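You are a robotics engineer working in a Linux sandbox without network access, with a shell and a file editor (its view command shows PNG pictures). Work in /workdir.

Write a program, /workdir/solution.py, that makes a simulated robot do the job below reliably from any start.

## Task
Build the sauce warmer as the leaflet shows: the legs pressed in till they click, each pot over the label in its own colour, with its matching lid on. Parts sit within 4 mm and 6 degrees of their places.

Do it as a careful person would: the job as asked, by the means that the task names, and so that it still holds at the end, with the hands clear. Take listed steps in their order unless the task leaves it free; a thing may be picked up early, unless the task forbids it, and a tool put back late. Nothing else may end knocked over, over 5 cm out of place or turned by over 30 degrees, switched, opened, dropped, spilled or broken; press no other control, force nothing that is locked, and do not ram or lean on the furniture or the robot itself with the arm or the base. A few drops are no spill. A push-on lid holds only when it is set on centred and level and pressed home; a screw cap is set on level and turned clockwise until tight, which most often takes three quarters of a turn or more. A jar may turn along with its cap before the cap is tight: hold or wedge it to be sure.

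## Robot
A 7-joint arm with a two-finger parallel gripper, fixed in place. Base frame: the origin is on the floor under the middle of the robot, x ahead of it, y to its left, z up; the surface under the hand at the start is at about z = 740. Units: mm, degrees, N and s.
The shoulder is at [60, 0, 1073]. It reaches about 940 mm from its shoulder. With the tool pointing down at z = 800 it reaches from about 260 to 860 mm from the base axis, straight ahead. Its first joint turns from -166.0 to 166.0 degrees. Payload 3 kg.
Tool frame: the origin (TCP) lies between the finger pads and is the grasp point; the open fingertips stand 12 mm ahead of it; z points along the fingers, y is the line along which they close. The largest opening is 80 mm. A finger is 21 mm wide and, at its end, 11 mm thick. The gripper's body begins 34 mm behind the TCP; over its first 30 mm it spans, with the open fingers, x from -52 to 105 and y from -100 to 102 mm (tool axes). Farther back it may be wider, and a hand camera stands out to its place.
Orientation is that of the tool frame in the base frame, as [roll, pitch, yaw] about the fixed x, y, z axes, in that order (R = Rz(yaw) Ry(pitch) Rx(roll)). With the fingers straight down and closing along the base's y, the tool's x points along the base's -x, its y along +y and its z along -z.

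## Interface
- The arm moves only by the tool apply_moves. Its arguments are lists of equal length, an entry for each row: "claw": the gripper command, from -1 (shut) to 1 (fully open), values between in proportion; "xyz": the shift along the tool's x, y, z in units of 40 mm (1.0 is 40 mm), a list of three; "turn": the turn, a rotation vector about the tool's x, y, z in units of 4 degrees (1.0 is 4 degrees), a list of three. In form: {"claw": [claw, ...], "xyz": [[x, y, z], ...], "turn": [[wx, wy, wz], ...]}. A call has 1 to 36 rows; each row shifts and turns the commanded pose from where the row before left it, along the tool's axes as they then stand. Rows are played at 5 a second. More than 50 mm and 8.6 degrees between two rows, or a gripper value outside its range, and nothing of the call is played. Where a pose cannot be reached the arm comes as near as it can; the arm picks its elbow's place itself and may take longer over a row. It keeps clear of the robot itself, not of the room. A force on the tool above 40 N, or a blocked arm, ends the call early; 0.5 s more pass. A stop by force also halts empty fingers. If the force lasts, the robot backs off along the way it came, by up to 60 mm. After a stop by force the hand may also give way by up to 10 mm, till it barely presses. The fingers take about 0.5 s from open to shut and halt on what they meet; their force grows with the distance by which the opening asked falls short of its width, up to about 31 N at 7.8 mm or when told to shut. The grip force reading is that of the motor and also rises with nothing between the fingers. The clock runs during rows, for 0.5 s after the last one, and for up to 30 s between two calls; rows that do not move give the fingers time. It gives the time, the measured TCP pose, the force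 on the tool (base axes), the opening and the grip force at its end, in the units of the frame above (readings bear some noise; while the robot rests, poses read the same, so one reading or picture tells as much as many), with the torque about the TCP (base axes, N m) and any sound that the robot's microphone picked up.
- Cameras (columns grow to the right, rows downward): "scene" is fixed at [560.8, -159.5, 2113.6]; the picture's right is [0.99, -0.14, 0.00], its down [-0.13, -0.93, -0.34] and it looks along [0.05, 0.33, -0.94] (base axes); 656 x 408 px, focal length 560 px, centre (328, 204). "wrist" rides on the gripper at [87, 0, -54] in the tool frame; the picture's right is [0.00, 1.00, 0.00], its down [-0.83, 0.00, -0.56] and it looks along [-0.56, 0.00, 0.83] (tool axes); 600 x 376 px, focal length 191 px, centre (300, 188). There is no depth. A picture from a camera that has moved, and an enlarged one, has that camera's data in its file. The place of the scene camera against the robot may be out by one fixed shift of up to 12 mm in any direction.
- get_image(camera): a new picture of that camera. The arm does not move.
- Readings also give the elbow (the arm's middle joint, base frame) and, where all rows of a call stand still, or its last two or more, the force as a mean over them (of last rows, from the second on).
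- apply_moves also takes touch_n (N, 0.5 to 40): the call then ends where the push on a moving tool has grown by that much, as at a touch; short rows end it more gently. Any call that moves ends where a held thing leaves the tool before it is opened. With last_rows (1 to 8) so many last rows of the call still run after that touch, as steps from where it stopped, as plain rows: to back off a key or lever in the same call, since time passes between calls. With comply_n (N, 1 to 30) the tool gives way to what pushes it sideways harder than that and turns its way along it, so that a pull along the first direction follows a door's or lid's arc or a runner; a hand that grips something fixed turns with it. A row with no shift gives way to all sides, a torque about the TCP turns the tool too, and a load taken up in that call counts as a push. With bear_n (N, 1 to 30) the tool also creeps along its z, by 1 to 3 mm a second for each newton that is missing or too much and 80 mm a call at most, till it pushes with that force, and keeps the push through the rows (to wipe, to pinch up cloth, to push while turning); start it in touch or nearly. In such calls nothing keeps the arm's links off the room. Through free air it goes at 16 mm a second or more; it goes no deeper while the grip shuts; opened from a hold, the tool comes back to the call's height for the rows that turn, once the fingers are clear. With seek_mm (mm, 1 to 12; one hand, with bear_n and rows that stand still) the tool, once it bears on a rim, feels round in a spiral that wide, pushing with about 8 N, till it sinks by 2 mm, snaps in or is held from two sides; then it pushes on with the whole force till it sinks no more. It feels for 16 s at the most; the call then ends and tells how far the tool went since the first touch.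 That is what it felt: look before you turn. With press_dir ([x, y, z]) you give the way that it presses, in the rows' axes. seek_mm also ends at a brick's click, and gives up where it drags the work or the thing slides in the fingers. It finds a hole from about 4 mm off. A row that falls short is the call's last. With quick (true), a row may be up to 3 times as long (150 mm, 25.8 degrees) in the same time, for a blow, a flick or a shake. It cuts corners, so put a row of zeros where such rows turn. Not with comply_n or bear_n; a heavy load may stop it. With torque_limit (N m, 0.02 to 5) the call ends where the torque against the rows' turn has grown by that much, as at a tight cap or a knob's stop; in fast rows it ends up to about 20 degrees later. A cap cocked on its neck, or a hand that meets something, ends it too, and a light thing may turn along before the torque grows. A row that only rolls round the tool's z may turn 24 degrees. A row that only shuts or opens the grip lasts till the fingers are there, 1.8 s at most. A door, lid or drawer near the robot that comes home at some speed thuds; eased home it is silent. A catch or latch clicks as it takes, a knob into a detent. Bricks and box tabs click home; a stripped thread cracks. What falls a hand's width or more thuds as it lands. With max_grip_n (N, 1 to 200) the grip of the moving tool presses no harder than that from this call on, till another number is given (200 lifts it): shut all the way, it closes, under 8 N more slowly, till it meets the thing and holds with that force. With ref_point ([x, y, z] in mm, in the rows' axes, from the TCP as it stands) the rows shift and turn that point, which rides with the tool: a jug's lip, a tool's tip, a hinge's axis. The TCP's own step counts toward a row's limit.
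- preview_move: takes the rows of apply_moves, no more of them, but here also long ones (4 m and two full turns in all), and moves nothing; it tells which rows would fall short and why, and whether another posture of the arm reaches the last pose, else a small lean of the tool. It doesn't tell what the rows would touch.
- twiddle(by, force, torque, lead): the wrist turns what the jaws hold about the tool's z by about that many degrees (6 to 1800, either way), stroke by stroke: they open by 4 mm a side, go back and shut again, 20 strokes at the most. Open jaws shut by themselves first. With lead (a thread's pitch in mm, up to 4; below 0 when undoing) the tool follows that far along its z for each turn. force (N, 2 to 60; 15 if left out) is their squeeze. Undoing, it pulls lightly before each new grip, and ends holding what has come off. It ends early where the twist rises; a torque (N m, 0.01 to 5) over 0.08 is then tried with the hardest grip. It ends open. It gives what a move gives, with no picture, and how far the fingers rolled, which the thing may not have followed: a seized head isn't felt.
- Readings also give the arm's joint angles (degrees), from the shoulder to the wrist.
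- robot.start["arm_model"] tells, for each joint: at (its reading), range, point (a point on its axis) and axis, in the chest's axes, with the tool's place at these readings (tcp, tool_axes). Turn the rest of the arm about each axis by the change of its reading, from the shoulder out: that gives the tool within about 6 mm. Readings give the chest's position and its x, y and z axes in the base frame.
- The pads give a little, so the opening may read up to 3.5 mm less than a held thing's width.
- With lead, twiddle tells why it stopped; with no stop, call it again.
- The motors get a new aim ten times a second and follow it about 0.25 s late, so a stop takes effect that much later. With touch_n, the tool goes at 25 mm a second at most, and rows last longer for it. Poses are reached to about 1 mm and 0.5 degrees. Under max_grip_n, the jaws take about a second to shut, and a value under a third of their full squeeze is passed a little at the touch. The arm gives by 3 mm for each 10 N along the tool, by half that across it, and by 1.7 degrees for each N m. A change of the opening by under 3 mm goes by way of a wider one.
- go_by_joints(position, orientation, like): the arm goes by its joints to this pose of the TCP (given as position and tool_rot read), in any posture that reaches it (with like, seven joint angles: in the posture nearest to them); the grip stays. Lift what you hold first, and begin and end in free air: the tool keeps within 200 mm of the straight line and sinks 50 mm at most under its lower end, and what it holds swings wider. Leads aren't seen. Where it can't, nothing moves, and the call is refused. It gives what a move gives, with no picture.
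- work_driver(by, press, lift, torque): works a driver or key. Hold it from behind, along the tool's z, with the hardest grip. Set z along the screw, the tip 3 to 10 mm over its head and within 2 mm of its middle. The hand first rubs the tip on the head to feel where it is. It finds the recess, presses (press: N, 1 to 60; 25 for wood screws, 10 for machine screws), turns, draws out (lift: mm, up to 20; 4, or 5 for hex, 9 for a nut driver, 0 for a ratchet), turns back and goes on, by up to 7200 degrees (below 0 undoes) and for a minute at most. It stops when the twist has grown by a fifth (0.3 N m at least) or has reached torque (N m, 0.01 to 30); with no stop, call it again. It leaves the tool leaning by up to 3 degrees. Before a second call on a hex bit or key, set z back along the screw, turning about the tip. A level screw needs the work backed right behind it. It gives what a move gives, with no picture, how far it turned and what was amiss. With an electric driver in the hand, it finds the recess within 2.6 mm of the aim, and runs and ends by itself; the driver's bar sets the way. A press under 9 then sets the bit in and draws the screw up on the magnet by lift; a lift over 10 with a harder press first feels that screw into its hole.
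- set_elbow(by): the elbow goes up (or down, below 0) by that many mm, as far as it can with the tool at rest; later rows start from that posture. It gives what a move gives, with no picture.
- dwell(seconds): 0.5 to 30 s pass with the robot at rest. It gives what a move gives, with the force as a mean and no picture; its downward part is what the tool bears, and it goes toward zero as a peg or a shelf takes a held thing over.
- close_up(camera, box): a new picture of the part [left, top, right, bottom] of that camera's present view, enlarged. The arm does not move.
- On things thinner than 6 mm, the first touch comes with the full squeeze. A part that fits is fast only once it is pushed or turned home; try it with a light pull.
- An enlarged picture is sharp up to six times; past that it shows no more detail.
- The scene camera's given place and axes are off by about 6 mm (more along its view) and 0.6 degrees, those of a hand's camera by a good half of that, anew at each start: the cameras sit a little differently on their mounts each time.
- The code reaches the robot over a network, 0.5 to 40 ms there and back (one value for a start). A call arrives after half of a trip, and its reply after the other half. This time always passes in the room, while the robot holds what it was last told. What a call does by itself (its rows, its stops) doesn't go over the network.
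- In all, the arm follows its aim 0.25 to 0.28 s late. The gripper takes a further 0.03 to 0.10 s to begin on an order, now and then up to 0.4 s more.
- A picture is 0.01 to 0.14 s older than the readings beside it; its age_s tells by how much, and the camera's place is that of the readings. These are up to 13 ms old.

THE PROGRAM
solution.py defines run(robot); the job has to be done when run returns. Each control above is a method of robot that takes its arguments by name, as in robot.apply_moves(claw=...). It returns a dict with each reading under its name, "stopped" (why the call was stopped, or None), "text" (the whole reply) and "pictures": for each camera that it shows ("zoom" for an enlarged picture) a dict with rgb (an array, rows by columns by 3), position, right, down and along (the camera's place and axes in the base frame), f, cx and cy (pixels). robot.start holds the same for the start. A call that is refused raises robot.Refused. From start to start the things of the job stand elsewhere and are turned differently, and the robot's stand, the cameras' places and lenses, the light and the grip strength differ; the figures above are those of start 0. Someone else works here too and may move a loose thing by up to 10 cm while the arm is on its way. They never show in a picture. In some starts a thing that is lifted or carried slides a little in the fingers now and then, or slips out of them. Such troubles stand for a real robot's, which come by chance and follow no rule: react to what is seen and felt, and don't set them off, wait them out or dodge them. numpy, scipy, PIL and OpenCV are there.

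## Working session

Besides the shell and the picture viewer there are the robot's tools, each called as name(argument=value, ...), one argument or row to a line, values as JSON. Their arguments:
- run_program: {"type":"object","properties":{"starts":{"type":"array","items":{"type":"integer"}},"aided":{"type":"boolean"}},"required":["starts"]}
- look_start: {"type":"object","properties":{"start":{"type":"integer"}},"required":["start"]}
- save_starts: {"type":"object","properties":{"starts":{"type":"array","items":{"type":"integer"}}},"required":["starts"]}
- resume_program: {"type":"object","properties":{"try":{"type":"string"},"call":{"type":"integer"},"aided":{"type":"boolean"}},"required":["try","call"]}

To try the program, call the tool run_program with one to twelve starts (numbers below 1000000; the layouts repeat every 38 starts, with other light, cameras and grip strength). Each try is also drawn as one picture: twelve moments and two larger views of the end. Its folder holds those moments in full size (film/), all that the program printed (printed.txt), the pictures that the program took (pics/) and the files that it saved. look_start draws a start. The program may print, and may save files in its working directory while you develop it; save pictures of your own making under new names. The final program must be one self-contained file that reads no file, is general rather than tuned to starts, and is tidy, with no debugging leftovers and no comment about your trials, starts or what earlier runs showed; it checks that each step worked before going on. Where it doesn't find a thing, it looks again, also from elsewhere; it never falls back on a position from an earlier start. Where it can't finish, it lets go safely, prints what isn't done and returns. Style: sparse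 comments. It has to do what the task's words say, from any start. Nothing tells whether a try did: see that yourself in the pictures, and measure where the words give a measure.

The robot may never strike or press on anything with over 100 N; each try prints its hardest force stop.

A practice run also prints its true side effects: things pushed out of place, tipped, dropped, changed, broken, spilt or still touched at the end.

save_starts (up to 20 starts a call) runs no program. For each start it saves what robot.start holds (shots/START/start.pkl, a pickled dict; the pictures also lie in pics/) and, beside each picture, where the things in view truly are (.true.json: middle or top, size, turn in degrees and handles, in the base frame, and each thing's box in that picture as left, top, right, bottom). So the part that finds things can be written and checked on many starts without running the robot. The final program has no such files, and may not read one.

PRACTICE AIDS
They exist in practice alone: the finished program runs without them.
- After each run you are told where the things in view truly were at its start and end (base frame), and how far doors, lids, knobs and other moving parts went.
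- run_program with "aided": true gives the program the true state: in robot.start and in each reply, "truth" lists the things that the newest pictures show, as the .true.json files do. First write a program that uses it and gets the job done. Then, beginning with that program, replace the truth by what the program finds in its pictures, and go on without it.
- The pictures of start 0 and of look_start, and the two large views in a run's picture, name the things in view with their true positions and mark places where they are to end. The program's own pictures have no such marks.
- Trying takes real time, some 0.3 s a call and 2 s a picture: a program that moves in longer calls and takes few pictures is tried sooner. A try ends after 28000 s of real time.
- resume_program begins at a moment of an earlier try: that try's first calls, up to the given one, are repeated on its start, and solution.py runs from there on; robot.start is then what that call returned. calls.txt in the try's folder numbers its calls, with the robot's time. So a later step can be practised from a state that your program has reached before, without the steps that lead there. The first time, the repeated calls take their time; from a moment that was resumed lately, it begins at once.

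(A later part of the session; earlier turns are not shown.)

```bash
cd /workdir && ls && wc -l src/*.py
```

```text
build.py
calls.py
core.py
dev.py
devlog.py
devv.py
drawlay.py
ed.py
hd.py
lay.py
lib0.py
mont.py
moved.py
pics
probe.py
runs
shots
sl.sh
solution.py
src
start0
t_arm.py
t_arm2.py
t_arm3.py
t_bp.py
t_cal.py
t_cal2.py
t_cal3.py
t_col.py
t_det.py
t_det2.py
t_dry.py
t_end.py
t_fall.py
t_fall2.py
t_fall3.py
t_fall4.py
t_fl.py
t_free.py
t_free2.py
t_geo.py
t_geom.py
t_geom2.py
t_h2.py
t_h3.py
t_hand.py
t_hl.py
t_hold.py
t_leg.py
t_lie.py
t_path.py
t_pl.py
t_plan.py
t_route.py
t_show.py
t_slide.py
t_top.py
t_wb.py
t_wb2.py
t_why.py
tmp
x_drop.py
x_hold.py
x_lay.py
x_piv.py
x_resume.py
x_scat.py
x_see.py
   94 src/a_geometry.py
  244 src/b_views.py
  197 src/c_edges.py
  369 src/d_planner.py
   92 src/e_arm.py
  263 src/f_scout.py
  361 src/g_job.py
 1620 total
PIVOT WORKS (x_piv.py, run 025): vertical hand, TCP at s=90..94 from foot, z=floor+13.3, max_grip_n=1 (6 rows), arc radius s-4 about foot, ends 6-8deg from upright; then max_grip_n=200. Leg 0.75N. Leg tray is loose (can be dragged). Fit on wood only 0.47-0.59, z biased.
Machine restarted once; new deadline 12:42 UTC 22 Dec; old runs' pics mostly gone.
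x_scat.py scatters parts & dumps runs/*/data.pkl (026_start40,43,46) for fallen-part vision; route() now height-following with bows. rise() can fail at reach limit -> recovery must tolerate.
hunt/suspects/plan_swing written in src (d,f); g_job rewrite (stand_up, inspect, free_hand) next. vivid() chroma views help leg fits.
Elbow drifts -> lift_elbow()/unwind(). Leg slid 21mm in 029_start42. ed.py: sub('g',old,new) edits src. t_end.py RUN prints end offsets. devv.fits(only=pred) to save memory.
```

```bash
cd /workdir && cat src/g_job.py
```

```text
# ---------------------------------------------------------------- the job

STEPS = [(kind, k) for kind, n in (("tealight", 3), ("leg", 4), ("plate", 1), ("pot", 3), ("lid", 3)) for k in range(n)]
ENTRY = {"tealight": 6, "leg": 14, "plate": 12, "pot": 38, "lid": 7}
HELD_OUTLINES = dict(OUTLINES, leg=np.vstack([LEG_TOP, circle(5.9, 0.3, side=1, n=48)]),
                     tealight=np.vstack([OUTLINES["tealight"], circle(18.5, 0.2, side=1)]))
HELD_DOUBTS = {"leg": (0, 0.6, 1.5, 0.4, 1.5, 0), "plate": (2, 2, 2, 1.5, 1.5, 0.8)}
FEELS = [(0, 0)] * 3 + [(r * np.cos(a), r * np.sin(a)) for r, n in ((1.3, 6), (2.5, 10)) for a in np.arange(n) * 2 * np.pi / n]
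SLIDES = grid(range(0, 28, 3), (0,))
SWINGS = grid(range(-4, 25, 4), range(-30, 31, 5))
HOVER, AWKWARD = 32.0, 9.0


class Job(Scout):
    def __init__(self, robot):
        super().__init__(robot)
        self.grip = self.subject = None

    # ------------------------------------------------------------ handling

    def holding(self):
        return self.load is not None and abs(self.arm.gap - self.grip.width) < 3.5

    def feel_load(self):
        if not self.holding():
            raise Setback(f"the {self.load.name} isn't held any more")

    def check_hold(self, guesses=SLIDES):
        """Measures how the load sits between the fingers; each guess is a slide and a swing in the grip."""
        arm, part = self.arm, self.load
        self.feel_load()
        guesses = guesses[guesses[:, 0] < (28 if part.kind == "leg" else 16)]
        outline, expected = HELD_OUTLINES[part.kind], arm.tool @ self.held
        pivot = inverse(self.held)[:3, 3] - (0, 0, 5)
        starts = [expected @ pose(*pivot) @ pitched(swing) @ pose(*-pivot) @ pose(z=-slide) for slide, swing in guesses]
        view = arm.look([apply(T, outline[:, :3]) for T in starts], 8, part.kind == "leg")
        if part.kind == "leg" and self.bound_for is not None:
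            view.hide(apply(self.bound_for[1], circle(7.5, ENTRY["leg"], n=12)[:, :3]))
        spread = np.array(HELD_DOUBTS.get(part.kind, (0.5, 0.3, 1, 0, 1.5, 0)))
        fits = [fit_about(pivot, [view], outline, T, spread, 2.5, (2, 1.5, 1.2, 1, 1)) for T in starts]
        T, found = fits[np.argmax([f[1] for f in fits] - abs(guesses) @ (0.004, 0.002))]
        change = inverse(expected) @ T
        log('hold', part.name, found, change[:3, 3], Rotation.from_matrix(change[:3, :3]).as_rotvec(degrees=True))
        held = inverse(arm.tool) @ T
        if found < 0.5:
            if part.kind == "leg" and not guesses[:, 1].any():
                self.check_hold(SWINGS)
            elif part.misses < 2:
                raise Setback(f"the {part.name} sits badly in the fingers")
        elif part.kind == "plate":
            self.held = held
        elif part.kind == "leg" or np.linalg.norm(change[:3, 3]) > 2.2 or lean_of(change) > 4:
            self.held = pose(held[0, 3], 0, held[2, 3]) @ pitched(np.degrees(np.arctan2(held[0, 2], held[2, 2])))

    def check_support(self, kind, k, slack):
        """Measures what the load is to be set on."""
        if kind == "lid":
            seen = self.pin_down(self.world.seated("pot")[k], 3, slack) is not None
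        else:
            seen = self.check_warmer([self.arm.look()], slack)
        if not seen and self.load.misses < 2:
            raise Setback(f"the place for the {self.load.name} isn't where it was")

    def locate(self, part, search):
        off = self.pin_down(part, search)
        if off is None:
            raise Setback(f"the {part.name} isn't where it was")
        return off

    def reach_for(self, part, target, height):
        """Plans a grip and goes to above it."""
        cost, grip = plan_grip(part, target, self.world.solids(part))
        if grip is None:
            raise Setback(f"there is no room to grip the {part.name}")
        log('grip', part.name, cost, 'tilt', np.degrees(np.arcsin(grip.tool[2, 0])), np.array(wrist_of(grip.tool)[1:]), grip.opening)
        self.arm.claw, self.grip = grip.opening / 40 - 1, grip
        self.travel(shifted(grip.tool, z=height))
        return grip

    def descend(self, part, goal, height, leeway):
        """Lowers the open fingers round a part, by touch; they may end up to leeway short."""
        arm = self.arm
        part.bad_grips += (goal,)
        arm.settle(shifted(goal, z=height), 0.9, 20)
        if arm.lower(arm.aim[2, 3] - goal[2, 3], 5, 5):
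            if arm.tool[2, 3] > goal[2, 3] + leeway:
                raise Setback(f"the fingers met something above the {part.name}")
            arm.rise(0.8)
        part.bad_grips = part.bad_grips[:-1]

    def pick(self, part, target):
        arm, self.subject = self.arm, part
        if part.fallen:
            self.stand_up(part)
            if self.load is not None:
                return
        height = 130 if part.kind == "plate" else 70
        for _ in range(3):
            grip = self.reach_for(part, target, height)
            relative = inverse(part.T) @ grip.tool
            if self.locate(part, 8) < 2.5:
                break
        self.descend(part, part.T @ relative, height - 25, 11 if part.kind == "plate" else 1.5)
        if part.kind != "leg" and self.locate(part, 4) > 3.5:
            raise Setback(f"the {part.name} has moved")
        arm.open_to(0)
        log('at grip', (inverse(part.T @ relative) @ arm.tool)[:3, 3], 'gap', arm.gap)
        held = inverse(arm.tool) @ part.T
        if part.kind != "plate":
            held[:3, :3] = inverse(grip.local)[:3, :3]
        held[1, 3] = inverse(grip.local)[1, 3]
        self.lift(part, held)

    def lift(self, part, held):
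        self.load, self.held = part, held
        if not self.holding():
            part.bad_grips += (self.grip.tool,)
            raise Setback(f"the {part.name} wasn't gripped")
        way = 48 * (self.arm.tool @ held)[:3, 2] if part.kind == "leg" else (0, 0, 35)
        self.arm.move([shifted(self.arm.aim, *way)], 12, 1)
        self.feel_load()

    def stand_up(self, part):
        """Swings a fallen part upright in a grip so light that it acts as a hinge. A leg stays in the hand."""
        arm = self.arm
        grip = self.reach_for(part, None, 70)
        self.descend(part, grip.tool, 40, 2.5)
        arm.open_to(0, force=1)
        log('hinge', (inverse(grip.tool) @ arm.tool)[:3, 3], 'gap', arm.gap)
        if abs(arm.gap - grip.width) > 3 or arm.play(list(grip.swing[1:]) + [grip.swing[-1]] * 2):
            part.bad_grips += (grip.tool,)
            raise Setback(f"the {part.name} couldn't be stood up")
        T = pose(*arm.tool[:2, 3], part.floor, np.degrees(np.arctan2(-arm.tool[0, 1], arm.tool[1, 1])))
        log('swung', arm.tool[:3, 3], 'gap', arm.gap)
        if part.kind == "leg":
            arm.open_to(0)
            part.T = None
            self.lift(part, inverse(arm.tool) @ T)
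            self.check_hold(SWINGS)
        else:
            self.load = part
            self.let_go(T, None)

    def bring(self, target, height):
        """Carries the load to above a place; returns the turn about the vertical that it is to have there."""
        part = self.load
        cost, tool = best_pose(target, inverse(self.held), turns_of(part.kind), self.grip.width + 10,
                               self.world.solids(part), wrist_of(self.arm.tool)[2])
        if not np.isfinite(cost):
            raise Setback(f"there is no room to set the {part.name} down")
        self.travel(shifted(tool, z=height))
        return inverse(target) @ tool @ self.held

    def hover(self, place, height, guesses=SLIDES):
        """Holds the load above a place, and measures its hold until that agrees."""
        for _ in range(3):
            before = self.held
            self.arm.move([shifted(place @ inverse(before), z=height)], 10, 1)
            self.check_hold(guesses)
            if np.linalg.norm((self.held - before)[:3, 3]) < 4:
                break

    def let_go(self, T, seat):
        part = self.load
        self.arm.open_to(self.grip.width + 14)
        part.T, part.seat, self.load = T, seat, None
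        self.arm.rise(130 if part.kind == "plate" else 70, 15, 2)

    def set_in(self, goal):
        """Lowers the load by touch and presses it; returns whether it went home. A leg has to click."""
        arm, kind, clicks = self.arm, self.load.kind, self.arm.clicks
        touched = arm.lower(arm.aim[2, 3] - goal[2, 3] + 9, 6, 2.5)
        log('set', self.load.name, touched, (arm.tool - goal)[:3, 3], arm.clicks > clicks)
        self.feel_load()
        home = touched and arm.tool[2, 3] - goal[2, 3] < 2.5
        if kind == "lid" and home or kind == "leg" and touched and arm.clicks == clicks:
            arm.lower(20, 12, 1.5)
            log('pressed', self.load.name, (arm.tool - goal)[:3, 3], arm.clicks > clicks)
        return arm.clicks > clicks if kind == "leg" else home

    def insert(self, k):
        """Sets the load into its seat, feeling round for it if it lands on the rim."""
        arm, world, part = self.arm, self.world, self.load
        kind, entry = part.kind, ENTRY[part.kind]
        self.bound_for = part, world.seat(kind, k)
        turn = self.bring(world.seat(kind, k), entry + HOVER)
        for n, offset in enumerate(FEELS):
            if n in (0, 2, 9) or kind == "leg":
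                self.hover(world.seat(kind, k) @ turn, entry + HOVER, SWINGS if kind == "leg" and n % 5 == 3 else SLIDES)
                self.check_support(kind, k, 1.0 * (n == 0))
            goal = world.seat(kind, k) @ turn @ inverse(self.held)
            arm.settle(shifted(goal, *offset, entry + 4))
            log('above', n, (arm.tool - goal)[:3, 3])
            if self.set_in(goal):
                break
            early = arm.tool[2, 3] - goal[2, 3] - entry
            arm.rise(max(4 - early, entry + 4 if kind == "leg" else 4), 6)
            if kind == "leg" and early > 2:
                self.held = self.held @ pose(z=-early)
        else:
            raise Setback(f"the {part.name} doesn't go in")
        self.let_go(world.seat(kind, k) @ turn, None)
        if self.locate(part, 4) > 3:
            raise Setback(f"the {part.name} doesn't sit in its place")
        part.seat, self.blanks = k, []

    def put_down(self, spot):
        """Sets the load on a bare place, or a leg into the rack."""
        arm, is_leg = self.arm, self.load.kind == "leg"
        height = HOVER + (18 if is_leg else 4)
        turn = self.bring(spot, height)
        for offset in FEELS[2:9] if is_leg else FEELS[:1]:
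            self.hover(spot @ turn, height)
            goal = spot @ turn @ inverse(self.held)
            arm.settle(shifted(goal, *offset, 22))
            if arm.lower(34, 5, 2.5) and arm.tool[2, 3] < goal[2, 3] + 13:
                return self.let_go(spot @ pose(*(inverse(spot) @ arm.tool @ self.held)[:2, 3]), None)
            arm.rise(20)
        raise Setback(f"the {self.load.name} found no footing")

    # ------------------------------------------------------------ making room

    def free_spot(self, part):
        """The nearest bare place from which the part is easy to take, even beside the finished warmer."""
        world, chart = self.world, self.chart
        solids = world.solids(part, finished=True)
        spots = chart.xy[::7, ::7][chart.response([("wood", TABLE, annulus(0, 50), 1.0)], 0)[::7, ::7] > 0.85]
        spots = np.vstack([spots] + [apply(tray, grid((-60, 0, 60), (-100, -50, 0, 50, 100), (0,)))[:, :2] for tray in world.trays])
        room = np.min([distance(np.insert(spots, 2, TABLE, 1), thing) for thing in solids], 0)
        reach = np.linalg.norm(spots - SHOULDER[:2], axis=1)
        cost = np.linalg.norm(spots - part.T[:2, 3], axis=1) + 6 * np.maximum(90 - room, 0) + 3 * np.maximum(abs(reach - 500) - 150, 0)
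        for xy in spots[room > 42][np.argsort(cost[room > 42])][:25]:
            spot = pose(*xy, world.floor(pose(*xy)))
            if plan_grip(Part(part.kind, "", spot), None, solids)[0] < 2 and plan_grip(part, spot, world.solids(part))[1]:
                return spot
        return None

    def set_aside(self, part):
        spot = self.free_spot(part)
        log('aside', part.name, part.T[:2, 3], None if spot is None else spot[:3, 3])
        if spot is not None:
            self.pick(part, spot)
            self.put_down(spot)

    def clear_round_warmer(self):
        """Moves the pots and lids that the finished warmer would leave no room to take."""
        world = self.world
        for part in world.loose("pot", "lid"):
            later = plan_grip(part, None, world.solids(part, finished=True))[0]
            if later > 4 and plan_grip(part, None, world.solids(part))[0] < later - 2.5:
                self.set_aside(part)

    def make_room(self, part, cost):
        """Moves the part to a handier place, or the neighbour that is in the way, if that helps."""
        world = self.world
        options = [(plan_grip(part, None, world.solids(part))[0], part)] if part.kind in SMALL else []
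        for other in world.loose(*SMALL):
            if other is not part and apart(other.T, part.T) < 220:
                taking = plan_grip(other, None, world.solids(other))[0]
                options.append((max(taking, plan_grip(part, None, world.solids(part, other))[0]) + 1, other))
        easier, chosen = min(options, key=lambda o: o[0], default=(np.inf, None))
        if easier < cost - 3:
            self.set_aside(chosen)

    # ------------------------------------------------------------ the leaflet's steps

    def remaining(self):
        return [(kind, k) for kind, k in STEPS if k not in self.world.seated(kind)]

    def colour_for(self, kind, k):
        return self.world.labels[k] if kind in ("pot", "lid") else ""

    def choose(self, kind, k):
        world = self.world
        parts = [p for p in world.loose(kind) if p.colour == self.colour_for(kind, k)]
        if not parts:
            raise Setback(f"no {Part(kind, self.colour_for(kind, k)).name} was found")
        options = [(plan_grip(p, world.seat(kind, k), world.solids(p))[0], p) for p in parts]
        astray = [(cost, p) for cost, p in options if cost < AWKWARD and (p.fallen or world.floor(p.T) > TRAY_FLOOR)]
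        return min(astray or options, key=lambda o: o[0])

    def do_step(self, kind, k):
        if kind in ("leg", "plate") and k == 0:
            self.clear_round_warmer()
        cost, part = self.choose(kind, k)
        for _ in range(2):
            if cost > AWKWARD:
                self.make_room(part, cost)
                cost, part = self.choose(kind, k)
        self.pick(part, self.world.seat(kind, k))
        self.insert(k)

    def inspect(self):
        """Checks the finished warmer from several sides."""
        world = self.world
        views = self.look_round(world.seat("lid", 1), PART_LOOKS, grid((-135, 135), (-45, 45), (0,)), 12)
        if not self.check_warmer(views):
            raise Setback("the warmer isn't where it was")
        for k, lid in world.seated("lid").items():
            seat = world.seat("lid", k, measured=False)
            T, found = fit_about((0, 0, 10), views, OUTLINES["lid"], seat, np.array([3, 3, 1.5, 2, 2, 0]), 4)
            log('inspect', lid.name, found, (T - seat)[:3, 3], lean_of(T))
            if found < 0.35 or apart(T, seat) > 5 or T[2, 3] > seat[2, 3] + 3.5 or lean_of(T) > 6:
                self.subject, self.bound_for, lid.seat = lid, (lid, seat), None
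                raise Setback(f"the {lid.name} doesn't sit in its place")

    # ------------------------------------------------------------ getting over setbacks

    def resting_place(self, part):
        if part.kind in SMALL:
            spot = self.free_spot(part)
            return part.T if spot is None else spot
        if part.T is not None:
            return part.T
        places = [self.world.rack @ pose(x, 0, -18) for x in RACK_PLACES]
        return max(places, key=lambda T: min((apart(T, leg.T) for leg in self.world.loose("leg")), default=0))

    def free_hand(self):
        """Sets down what is still held, and lifts the open hand clear."""
        arm = self.arm
        arm.play([arm.aim])
        if self.holding():
            try:
                arm.rise(40, 12)
                self.put_down(self.resting_place(self.load))
            except Setback:
                if self.holding():
                    arm.lower(250, 5, 5)
        self.load = None
        if self.grip is not None:
            arm.open_to(max(self.grip.opening, arm.gap))
        arm.play(path(arm.aim, shifted(arm.aim, z=max(950 - arm.aim[2, 3], 20)), 18))
        arm.claw = 1.0

    def build(self):
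        for _ in range(10):
            try:
                self.survey()
                while self.remaining():
                    self.do_step(*self.remaining()[0])
                self.inspect()
                return True
            except Setback as setback:
                print("Setback:", setback)
                log("SETBACK", setback)
                self.free_hand()
                part, self.subject = self.subject, None
                if part is not None and part.seat is None:
                    part.T, part.misses = None, part.misses + 1
        return False


def run(robot):
    job = Job(robot)
    if job.build():
        print("Done.")
    else:
        missing = [f"{Part(kind, job.colour_for(kind, k)).name} {k + 1}" for kind, k in job.remaining()]
        print("Not done:", ", ".join(missing) or "the last check")
```

```bash
cd /workdir && cat src/e_arm.py src/f_scout.py
```

```text
# ---------------------------------------------------------------- the arm

class Setback(Exception):
    """A step that didn't work and may be tried again after a new look."""


class Arm:
    def __init__(self, robot):
        self.robot, self.eye, self.clicks = robot, Eye(), 0
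        self.read(robot.start)
        self.aim, self.claw = self.tool.copy(), 1.0
        picture = robot.start["pictures"]["wrist"]
        self.size = np.array(np.shape(picture["rgb"])[1::-1])
        self.lens = View(picture, self.eye, self.tool, self.gap)

    def read(self, reply):
        self.tool = pose(*reply["position"])
        self.tool[:3, :3] = Rotation.from_euler("xyz", reply["tool_rot"], degrees=True).as_matrix()
        self.gap, self.swivel = reply["finger_gap"], abs(reply["joint angles"][2])
        self.clicks += "snap" in str(reply.get("heard"))

    def play(self, poses, **options):
        """Runs through the poses; returns why it ended early, or None."""
        for first in range(0, len(poses), 36):
            chunk = poses[first:first + 36]
            steps = [inverse(A) @ B for A, B in zip([self.aim] + chunk, chunk)]
            try:
                reply = self.robot.apply_moves(
                    claw=[self.claw] * len(steps), xyz=[(s[:3, 3] / 40).tolist() for s in steps],
                    turn=[(Rotation.from_matrix(s[:3, :3]).as_rotvec(degrees=True) / 4).tolist() for s in steps], **options)
            except self.robot.Refused as refusal:
                return f"refused: {refusal}"
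            self.read(reply)
            self.aim = chunk[-1]
            missed = np.linalg.norm(self.aim[:3, 3] - self.tool[:3, 3]) > 15 or turn_between(self.aim, self.tool) > 5
            if reply["stopped"] or missed:
                self.aim = self.tool.copy()
                return reply["stopped"] or "the pose wasn't reached"
        return None

    def move(self, corners, step=40.0, rest=0, **options):
        poses = [T for A, B in zip([self.aim] + corners, corners) if not np.allclose(A, B) for T in path(A, B, step)]
        stop = self.play(poses + [corners[-1]] * rest, **options)
        if stop:
            raise Setback(f"a move ended early ({stop})")

    def lift_elbow(self):
        """The elbow wanders sideways as the arm works; this brings it back up."""
        if 12 < self.swivel < 85:
            self.read(self.robot.set_elbow(by=200))

    def unwind(self):
        """Takes the plain posture again. Needs free air."""
        if self.swivel > 60:
            angles = Rotation.from_matrix(self.aim[:3, :3]).as_euler("xyz", degrees=True)
            with suppress(self.robot.Refused):
                self.read(self.robot.go_by_joints(position=self.aim[:3, 3].tolist(), orientation=angles.tolist(),
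                                                  like=[azimuth(self.aim[:3, 3]), 0, 0, 120, 0, 60, 0]))

    def rise(self, height, step=20.0, rest=0):
        self.move([shifted(self.aim, z=height)], step, rest)

    def open_to(self, gap, force=200):
        self.claw = float(np.clip(gap / 40 - 1, -1, 1))
        self.play([self.aim] * (3 if force > 30 else 7), max_grip_n=force)

    def settle(self, goal, within=0.6, step=10.0):
        """Goes to a pose and takes out what the arm misses it by."""
        for gain in (0.7, 0.5, 0.4):
            self.move([goal], step, 1)
            self.aim = between(self.aim, self.tool, gain)
            if apart(goal, self.tool) < within and abs(goal[2, 3] - self.tool[2, 3]) < 1.2 and turn_between(goal, self.tool) < 0.7:
                break

    def lower(self, depth, touch, step):
        """Goes straight down; returns whether it touched something on the way."""
        return self.play(path(self.aim, shifted(self.aim, z=-depth), step), touch_n=touch) is not None

    def look(self, points=None, margin=0.0, past_fingers=False):
        """A wrist picture, enlarged on these points if there are any."""
        if points is None:
            picture = self.robot.get_image(camera="wrist")["pictures"]["wrist"]
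        else:
            corners = (np.reshape(points, (-1, 1, 3)) + grid(*[(-margin, margin)] * 3)).reshape(-1, 3)
            uv = np.clip(self.lens.project(apply(self.lens.tool @ inverse(self.tool), corners)), 0, self.size)
            half = np.clip((np.ptp(uv, axis=0) / self.size).max(), 1 / 6, 0.98) * self.size / 2
            middle = np.clip((uv.min(0) + uv.max(0)) / 2, half, self.size - half)
            box = [int(v) for v in np.r_[middle - half, middle + half]]
            picture = self.robot.close_up(camera="wrist", box=box)["pictures"]["zoom"]
        return View(picture, self.eye, self.tool, 80 if past_fingers else self.gap)


# ---------------------------------------------------------------- finding things

SWEEPS = ([(35, 440, 0), (0, 440, 0), (-35, 440, 0), (-25, 650, 0), (0, 650, 0), (25, 650, 0)],
          [(48, 560, 80), (12, 540, 80), (-18, 540, -70), (-48, 560, -70)])
WARMER_LOOKS = ((0, 258, 0), (-85, 168, 0), (0, 128, 0), (90, 168, 0), (175, 178, 0), (175, 138, 20))
PART_LOOKS = ((-75, 125, 0), (0, 125, 0), (75, 125, 0))
SMALL = ("tealight", "pot", "lid")


def log(*a):
    pass


class Scout:
    """Keeps the picture of the world up to date."""

    def __init__(self, robot):
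        self.arm, self.world = Arm(robot), World()
        scene = robot.start["pictures"]["scene"]
        position, along = np.array(scene["position"]), np.array(scene["along"])
        self.middle = position + along * (TABLE - position[2]) / along[2]
        self.chart = self.first_views = self.load = self.held = self.bound_for = None
        self.blanks = []

    def travel(self, goal, rest=2):
        load = None if self.load is None else self.load.beads(self.held)
        berths = [post(p.T, 75, p.solids()[-1][6]) for p in self.world.loose(*SMALL) if p is not self.load]
        solids = np.vstack([self.world.solids(self.load)] + berths)
        self.arm.lift_elbow()
        self.arm.move(route(self.arm.aim, goal, self.arm.gap, solids, load), 35, rest)

    def survey(self):
        """Finds everything, or finds it again; looks from other places too if something is missing."""
        world, views = self.world, []
        for sweep in SWEEPS:
            for offset, radius, turn in sweep:
                yaw = azimuth(self.middle) + offset
                self.travel(hand_pose(apply(pose(*SHOULDER[:2], 1090, yaw), (radius, 0, 0)), yaw + turn))
                if not views:
                    self.arm.unwind()
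                views.append(self.arm.look())
            if self.first_views is None:
                self.first_views = list(views)
                self.arm.eye.balance(views, self.middle)
            if self.find_warmer(views):
                self.chart = Chart(list(views), world.base[:2, 3], 660, 3)
                self.find_trays(views)
                self.find_parts(views)
                if all(part.T is not None for part in world.parts):
                    return
        if world.base is None:
            raise Setback("the base wasn't found")

    def find_warmer(self, views):
        world = self.world
        if world.base is not None and self.check_warmer(self.nearest(views, world.base)):
            return True
        chart = Chart(views, self.middle, 640, 5)
        base, score = chart.find(BASE_TEMPLATE, np.arange(0, 360, 8))
        log('base', score)
        if score < 0.4:
            return False
        if world.base is not None:
            world.move_warmer(shifted(base, z=BASE_TOP) @ inverse(world.base))
            return self.check_warmer(self.look_round_warmer(), search=10)
        behind = chart.beyond([pose(*SHOULDER)], apart(base, pose(*SHOULDER))) & ~chart.beyond([base], 450)
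        leaflet, score = chart.find(LEAFLET_TEMPLATE, azimuth(base[:3, 3]) + np.arange(-160, -19, 4), behind)
        log('leaflet', score, leaflet[:2, 3], yaw_of(leaflet))
        world.leaflet = leaflet if score > 0.8 else None
        world.base = shifted(base, z=BASE_TOP)
        return self.calibrate(self.look_round_warmer())

    def look_round(self, place, looks, points, margin):
        """Close pictures of a place from several sides."""
        views, facing, solids = [], azimuth(place[:3, 3]), self.world.solids()
        for turn, height, tilt in looks:
            for lift, pull in sorted(grid(*[(0, 30, 60, 100, 150)] * 2), key=sum):
                T = hand_pose(apply(pose(*place[:3, 3], facing), (-pull, 0, height + lift)), facing + turn, tilt)
                if strain(T) < 3 and clearance(T[None], 80, solids)[0] > 25:
                    self.travel(T)
                    views.append(self.arm.look(apply(place, points), margin))
                    break
        return views

    def look_round_warmer(self):
        return self.look_round(self.world.base, WARMER_LOOKS, grid((-145, 145), (-64, 64), (0,)), 8)

    def calibrate(self, views):
        """Measures the base and the camera's seat together, and reads the labels."""
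        world = self.world
        world.base, found = fit(views, base_outline(), world.base, LEVEL, widths=(8, 7, 6, 5, 4, 3, 2, 1.5, 1, 1), calibrate=True)
        log('calibrated', found, self.arm.eye.mount, world.base[:3, 3], yaw_of(world.base))
        if found < 0.6:
            world.base, self.arm.eye.mount = None, np.zeros(6)
            return False
        labels = [apply(world.base, np.pad(patch(34, 6, k * PITCH, LABEL_ROW), ((0, 0), (0, 1)))) for k in (-1, 0, 1)]
        shares = {c: [sum(v.share(c, points) or 0 for v in views) for points in labels] for c in COLOURS}
        world.labels = max(permutations(COLOURS), key=lambda order: sum(shares[c][k] for k, c in enumerate(order)))
        log(world.labels)
        return True

    def find_trays(self, views):
        world, chart = self.world, Chart(views, self.world.base[:2, 3], 660, 4)
        world.trays = []
        for _ in range(2):
            tray, score = chart.find(TRAY_TEMPLATE, np.arange(0, 180, 6), chart.beyond(world.trays, 230))
            log('tray', score, tray[:2, 3], yaw_of(tray))
            if score > 0.4:
                world.trays.append(tray)
        plate = world.every("plate")[0]
        if plate.seat is None and not self.confirm(plate, views):
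            T, score = chart.find(plate_template(TABLE + 21), np.arange(0, 180, 6))
            plate.T = shifted(T, z=TABLE + 16)
            log('plate', score)
            if score < 0.4 or not self.confirm(plate, views):
                plate.T = None
        if plate.seat is None and plate.T is not None:
            rack, score = Chart(views, plate.T[:2, 3], 260, 2).find(RACK_TEMPLATE, yaw_of(plate.T) + np.arange(-6, 7, 3))
            rack, found = fit(self.nearest(views, rack, 3), RACK_OUTLINE, shifted(rack, z=TABLE + 26), LEVEL, 7)
            log('rack', score, found, (inverse(plate.T) @ rack)[:2, 3])
            if score > 0.4:
                world.rack = rack

    def find_parts(self, views):
        world = self.world
        open_pots = [pot for k, pot in world.seated("pot").items() if k not in world.seated("lid")]
        for part in world.loose(*SMALL) + open_pots:
            if part.fallen or not self.confirm(part, views):
                part.T = part.seat = None
        for part in world.lost(*SMALL):
            if part.misses < 2:
                part.T = self.seek(part, views)
        spare = self.find_legs(views)
        for part in world.lost(*KINDS):
            self.hunt(part, views)
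        if len(views) > len(SWEEPS[0]):
            for part in world.lost(*SMALL):
                part.T = self.seek(part, views)
            for leg, T in zip(world.lost("leg"), spare):
                leg.T = T

    def find_legs(self, views):
        """Finds the legs that stand in the rack; returns its other places, the likeliest first."""
        world = self.world
        if world.rack is None:
            return []
        places = [world.rack @ pose(x, 0, -18) for x in RACK_PLACES]
        log('legs', np.array([[fit(self.nearest(views, T, 3), OUTLINES["leg"], T, *a)[1] for T in places] for a in ((STANDING / 5,), (LEANING, 1.5))]).ravel())
        fits = sorted((max(fit(self.nearest(views, T, 3), OUTLINES["leg"], T, *how)[1] for how in ((STANDING / 5,), (LEANING, 1.5))), k)
                      for k, T in enumerate(places))
        for leg in world.every("leg"):
            if leg.seat is None:
                leg.T = places[fits.pop()[1]] if fits[-1][0] > 0.5 else None
        return [places[k] for _, k in fits[::-1]]

    @staticmethod
    def nearest(views, T, n=2):
        views = [v for v in views if v.sees(v.project(T[None, None, :3, 3])).all()]
        return sorted(views, key=lambda v: apart(v.camera(), T))[:n]

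    def confirm(self, part, views):
        if part.T is None:
            return False
        T, found = fit(self.nearest(views, part.T), OUTLINES[part.kind], part.T, LEVEL if part.kind == "plate" else STANDING, 4)
        log('confirm', part.name, found, T[:3, 3], (T - part.T)[:2, 3])
        if found > 0.5:
            part.T = T
        return found > 0.5

    def seek(self, part, views):
        taken = [p.T for p in self.world.parts if p.T is not None]
        best = (0.2, None)
        for _ in range(3):
            T, score = self.chart.find(part_template(part.kind, part.colour, TABLE + 2), allowed=self.chart.beyond(taken, 35))
            taken.append(T)
            if score > 0.3:
                T, found = fit(self.nearest(views, T), OUTLINES[part.kind], shifted(T, z=self.world.floor(T)), STANDING, 4)
                log('   candidate', part.name, score, found, T[:3, 3])
                best = max(best, (score * found * (found > 0.5), T), key=lambda b: b[0])
        log('seek', part.name, best[0], None if best[1] is None else best[1][:3, 3])
        return best[1]

    def suspects(self, part, views):
        """The likeliest places for a part that has fallen, by colour and by what has changed."""
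        world, places = self.world, list(self.blanks)
        for view, earlier in zip(views, self.first_views):
            view.compare(earlier)
        hulls = [p.hull(p.T) for p in world.parts if p.T is not None and p.kind != "plate"]
        chart = Chart([v.without(hulls) for v in views[:len(self.first_views)]], world.base[:2, 3], 660, 3)
        levels = [TABLE + 2, BASE_TOP] + [BASE_TOP + PLATE_SEAT + 5] * (len(world.seated("leg")) == 4)
        yaws = (0.0,) if part.kind in SMALL else np.arange(0, 180, 8)
        for _ in range(3):
            finds = [(*chart.find(fallen_template(part.kind, part.colour, z), yaws, chart.beyond(places, 55)), z) for z in levels]
            T, score, z = max(finds, key=lambda f: f[1])
            log('suspect', part.name, score, T[:2, 3], z)
            if score < 0.35:
                self.blanks = []
                break
            places.append(T)
            yield shifted(T, z=z)
        if self.bound_for is not None and self.bound_for[0] is part:
            yield self.bound_for[1]

    def hunt(self, part, views):
        """Looks closely at each likely place for the part, which may be standing, leaning or lying."""
        spec, best = KINDS[part.kind], (0.48, None)
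        rests = [(0, spec.middle, 0)] + [(lean, height, yaw) for lean, height in spec.rests
                                         for yaw in range(0, 360, 24 if part.kind in SMALL else 180)]
        for place in self.suspects(part, views):
            close = [v.vivid() for v in self.look_round(place, PART_LOOKS, [(0, 0, 20)], 150 if part.kind == "plate" else 65)]

            def fitted(T, search):
                return fit_about((0, 0, spec.middle), close, ALL_ROUND[part.kind], T, np.array(spec.doubt), search)

            floor, level = self.world.floor(place), place[2, 3]
            fits = [fitted(pose(*place[:2, 3], z + height, yaw_of(place) + yaw) @ pitched(lean) @ pose(z=-spec.middle), 13)
                    for z in [floor] + [level] * int(abs(level - floor) > 5) for lean, height, yaw in rests]
            T, found = max((fitted(T, 4) for T, _ in sorted(fits, key=lambda f: -f[1])[:3]), key=lambda f: f[1])
            log('hunt', part.name, found, apply(T, (0, 0, spec.middle)), lean_of(T), heading(T))
            best = max(best, (found, T), key=lambda b: b[0])
            if found > 0.62:
                break
            self.blanks.append(place)
        if best[1] is not None:
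            part.T, part.floor = best[1], self.world.floor(best[1])

    def load_hull(self):
        return [] if self.load is None else [self.load.hull(self.arm.tool @ self.held)]

    def pin_down(self, part, search=8, slack=0.0):
        """Measures a part from just above it; returns how far it was from where it was thought to be, or None."""
        outline = OUTLINES[part.kind]
        view = self.arm.look(apply(part.T, outline[:, :3]), search + 4).without(self.load_hull())
        T, found = fit([view], outline, part.T, LEVEL if part.kind == "plate" else STANDING, search)
        if part.kind == "leg" and found < 0.6:
            T, found = max((T, found), fit([view], outline, part.T, LEANING, 1.5), key=lambda f: f[1])
        log('pin', part.name, found, T[:3, 3], (T - part.T)[:2, 3], yaw_of(T))
        if found < 0.4:
            return None
        off = apart(T, part.T)
        if off > slack:
            part.T = T
        return off

    def check_warmer(self, views, slack=1.0, search=4):
        """Measures the warmer by its uppermost flat part and follows it if it has moved by more than slack."""
        world = self.world
        plate = world.seated("plate").get(0)
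        hulls = [p.hull(p.T) for kind in (("pot", "lid") if plate else ("leg",)) for p in world.seated(kind).values()]
        hulls += self.load_hull()
        if plate:
            before, outline = plate.T, plate_outline(pins=False)
        else:
            before = world.base
            outline = base_outline([k for k in range(4) if k not in world.seated("leg")],
                                   [k for k in range(3) if k not in world.seated("tealight")])
        T, found = fit([v.without(hulls) for v in views], outline, before, LEVEL * (1, 1, 1, 1, 1, 0.3), search)
        log('warmer', found, (T - before)[:2, 3], wrap(yaw_of(T) - yaw_of(before)))
        if found > 0.45 and max(apart(T @ pose(x), before @ pose(x)) for x in (-110, 110)) > slack:
            world.move_warmer(T @ inverse(before))
        return found > 0.45
```

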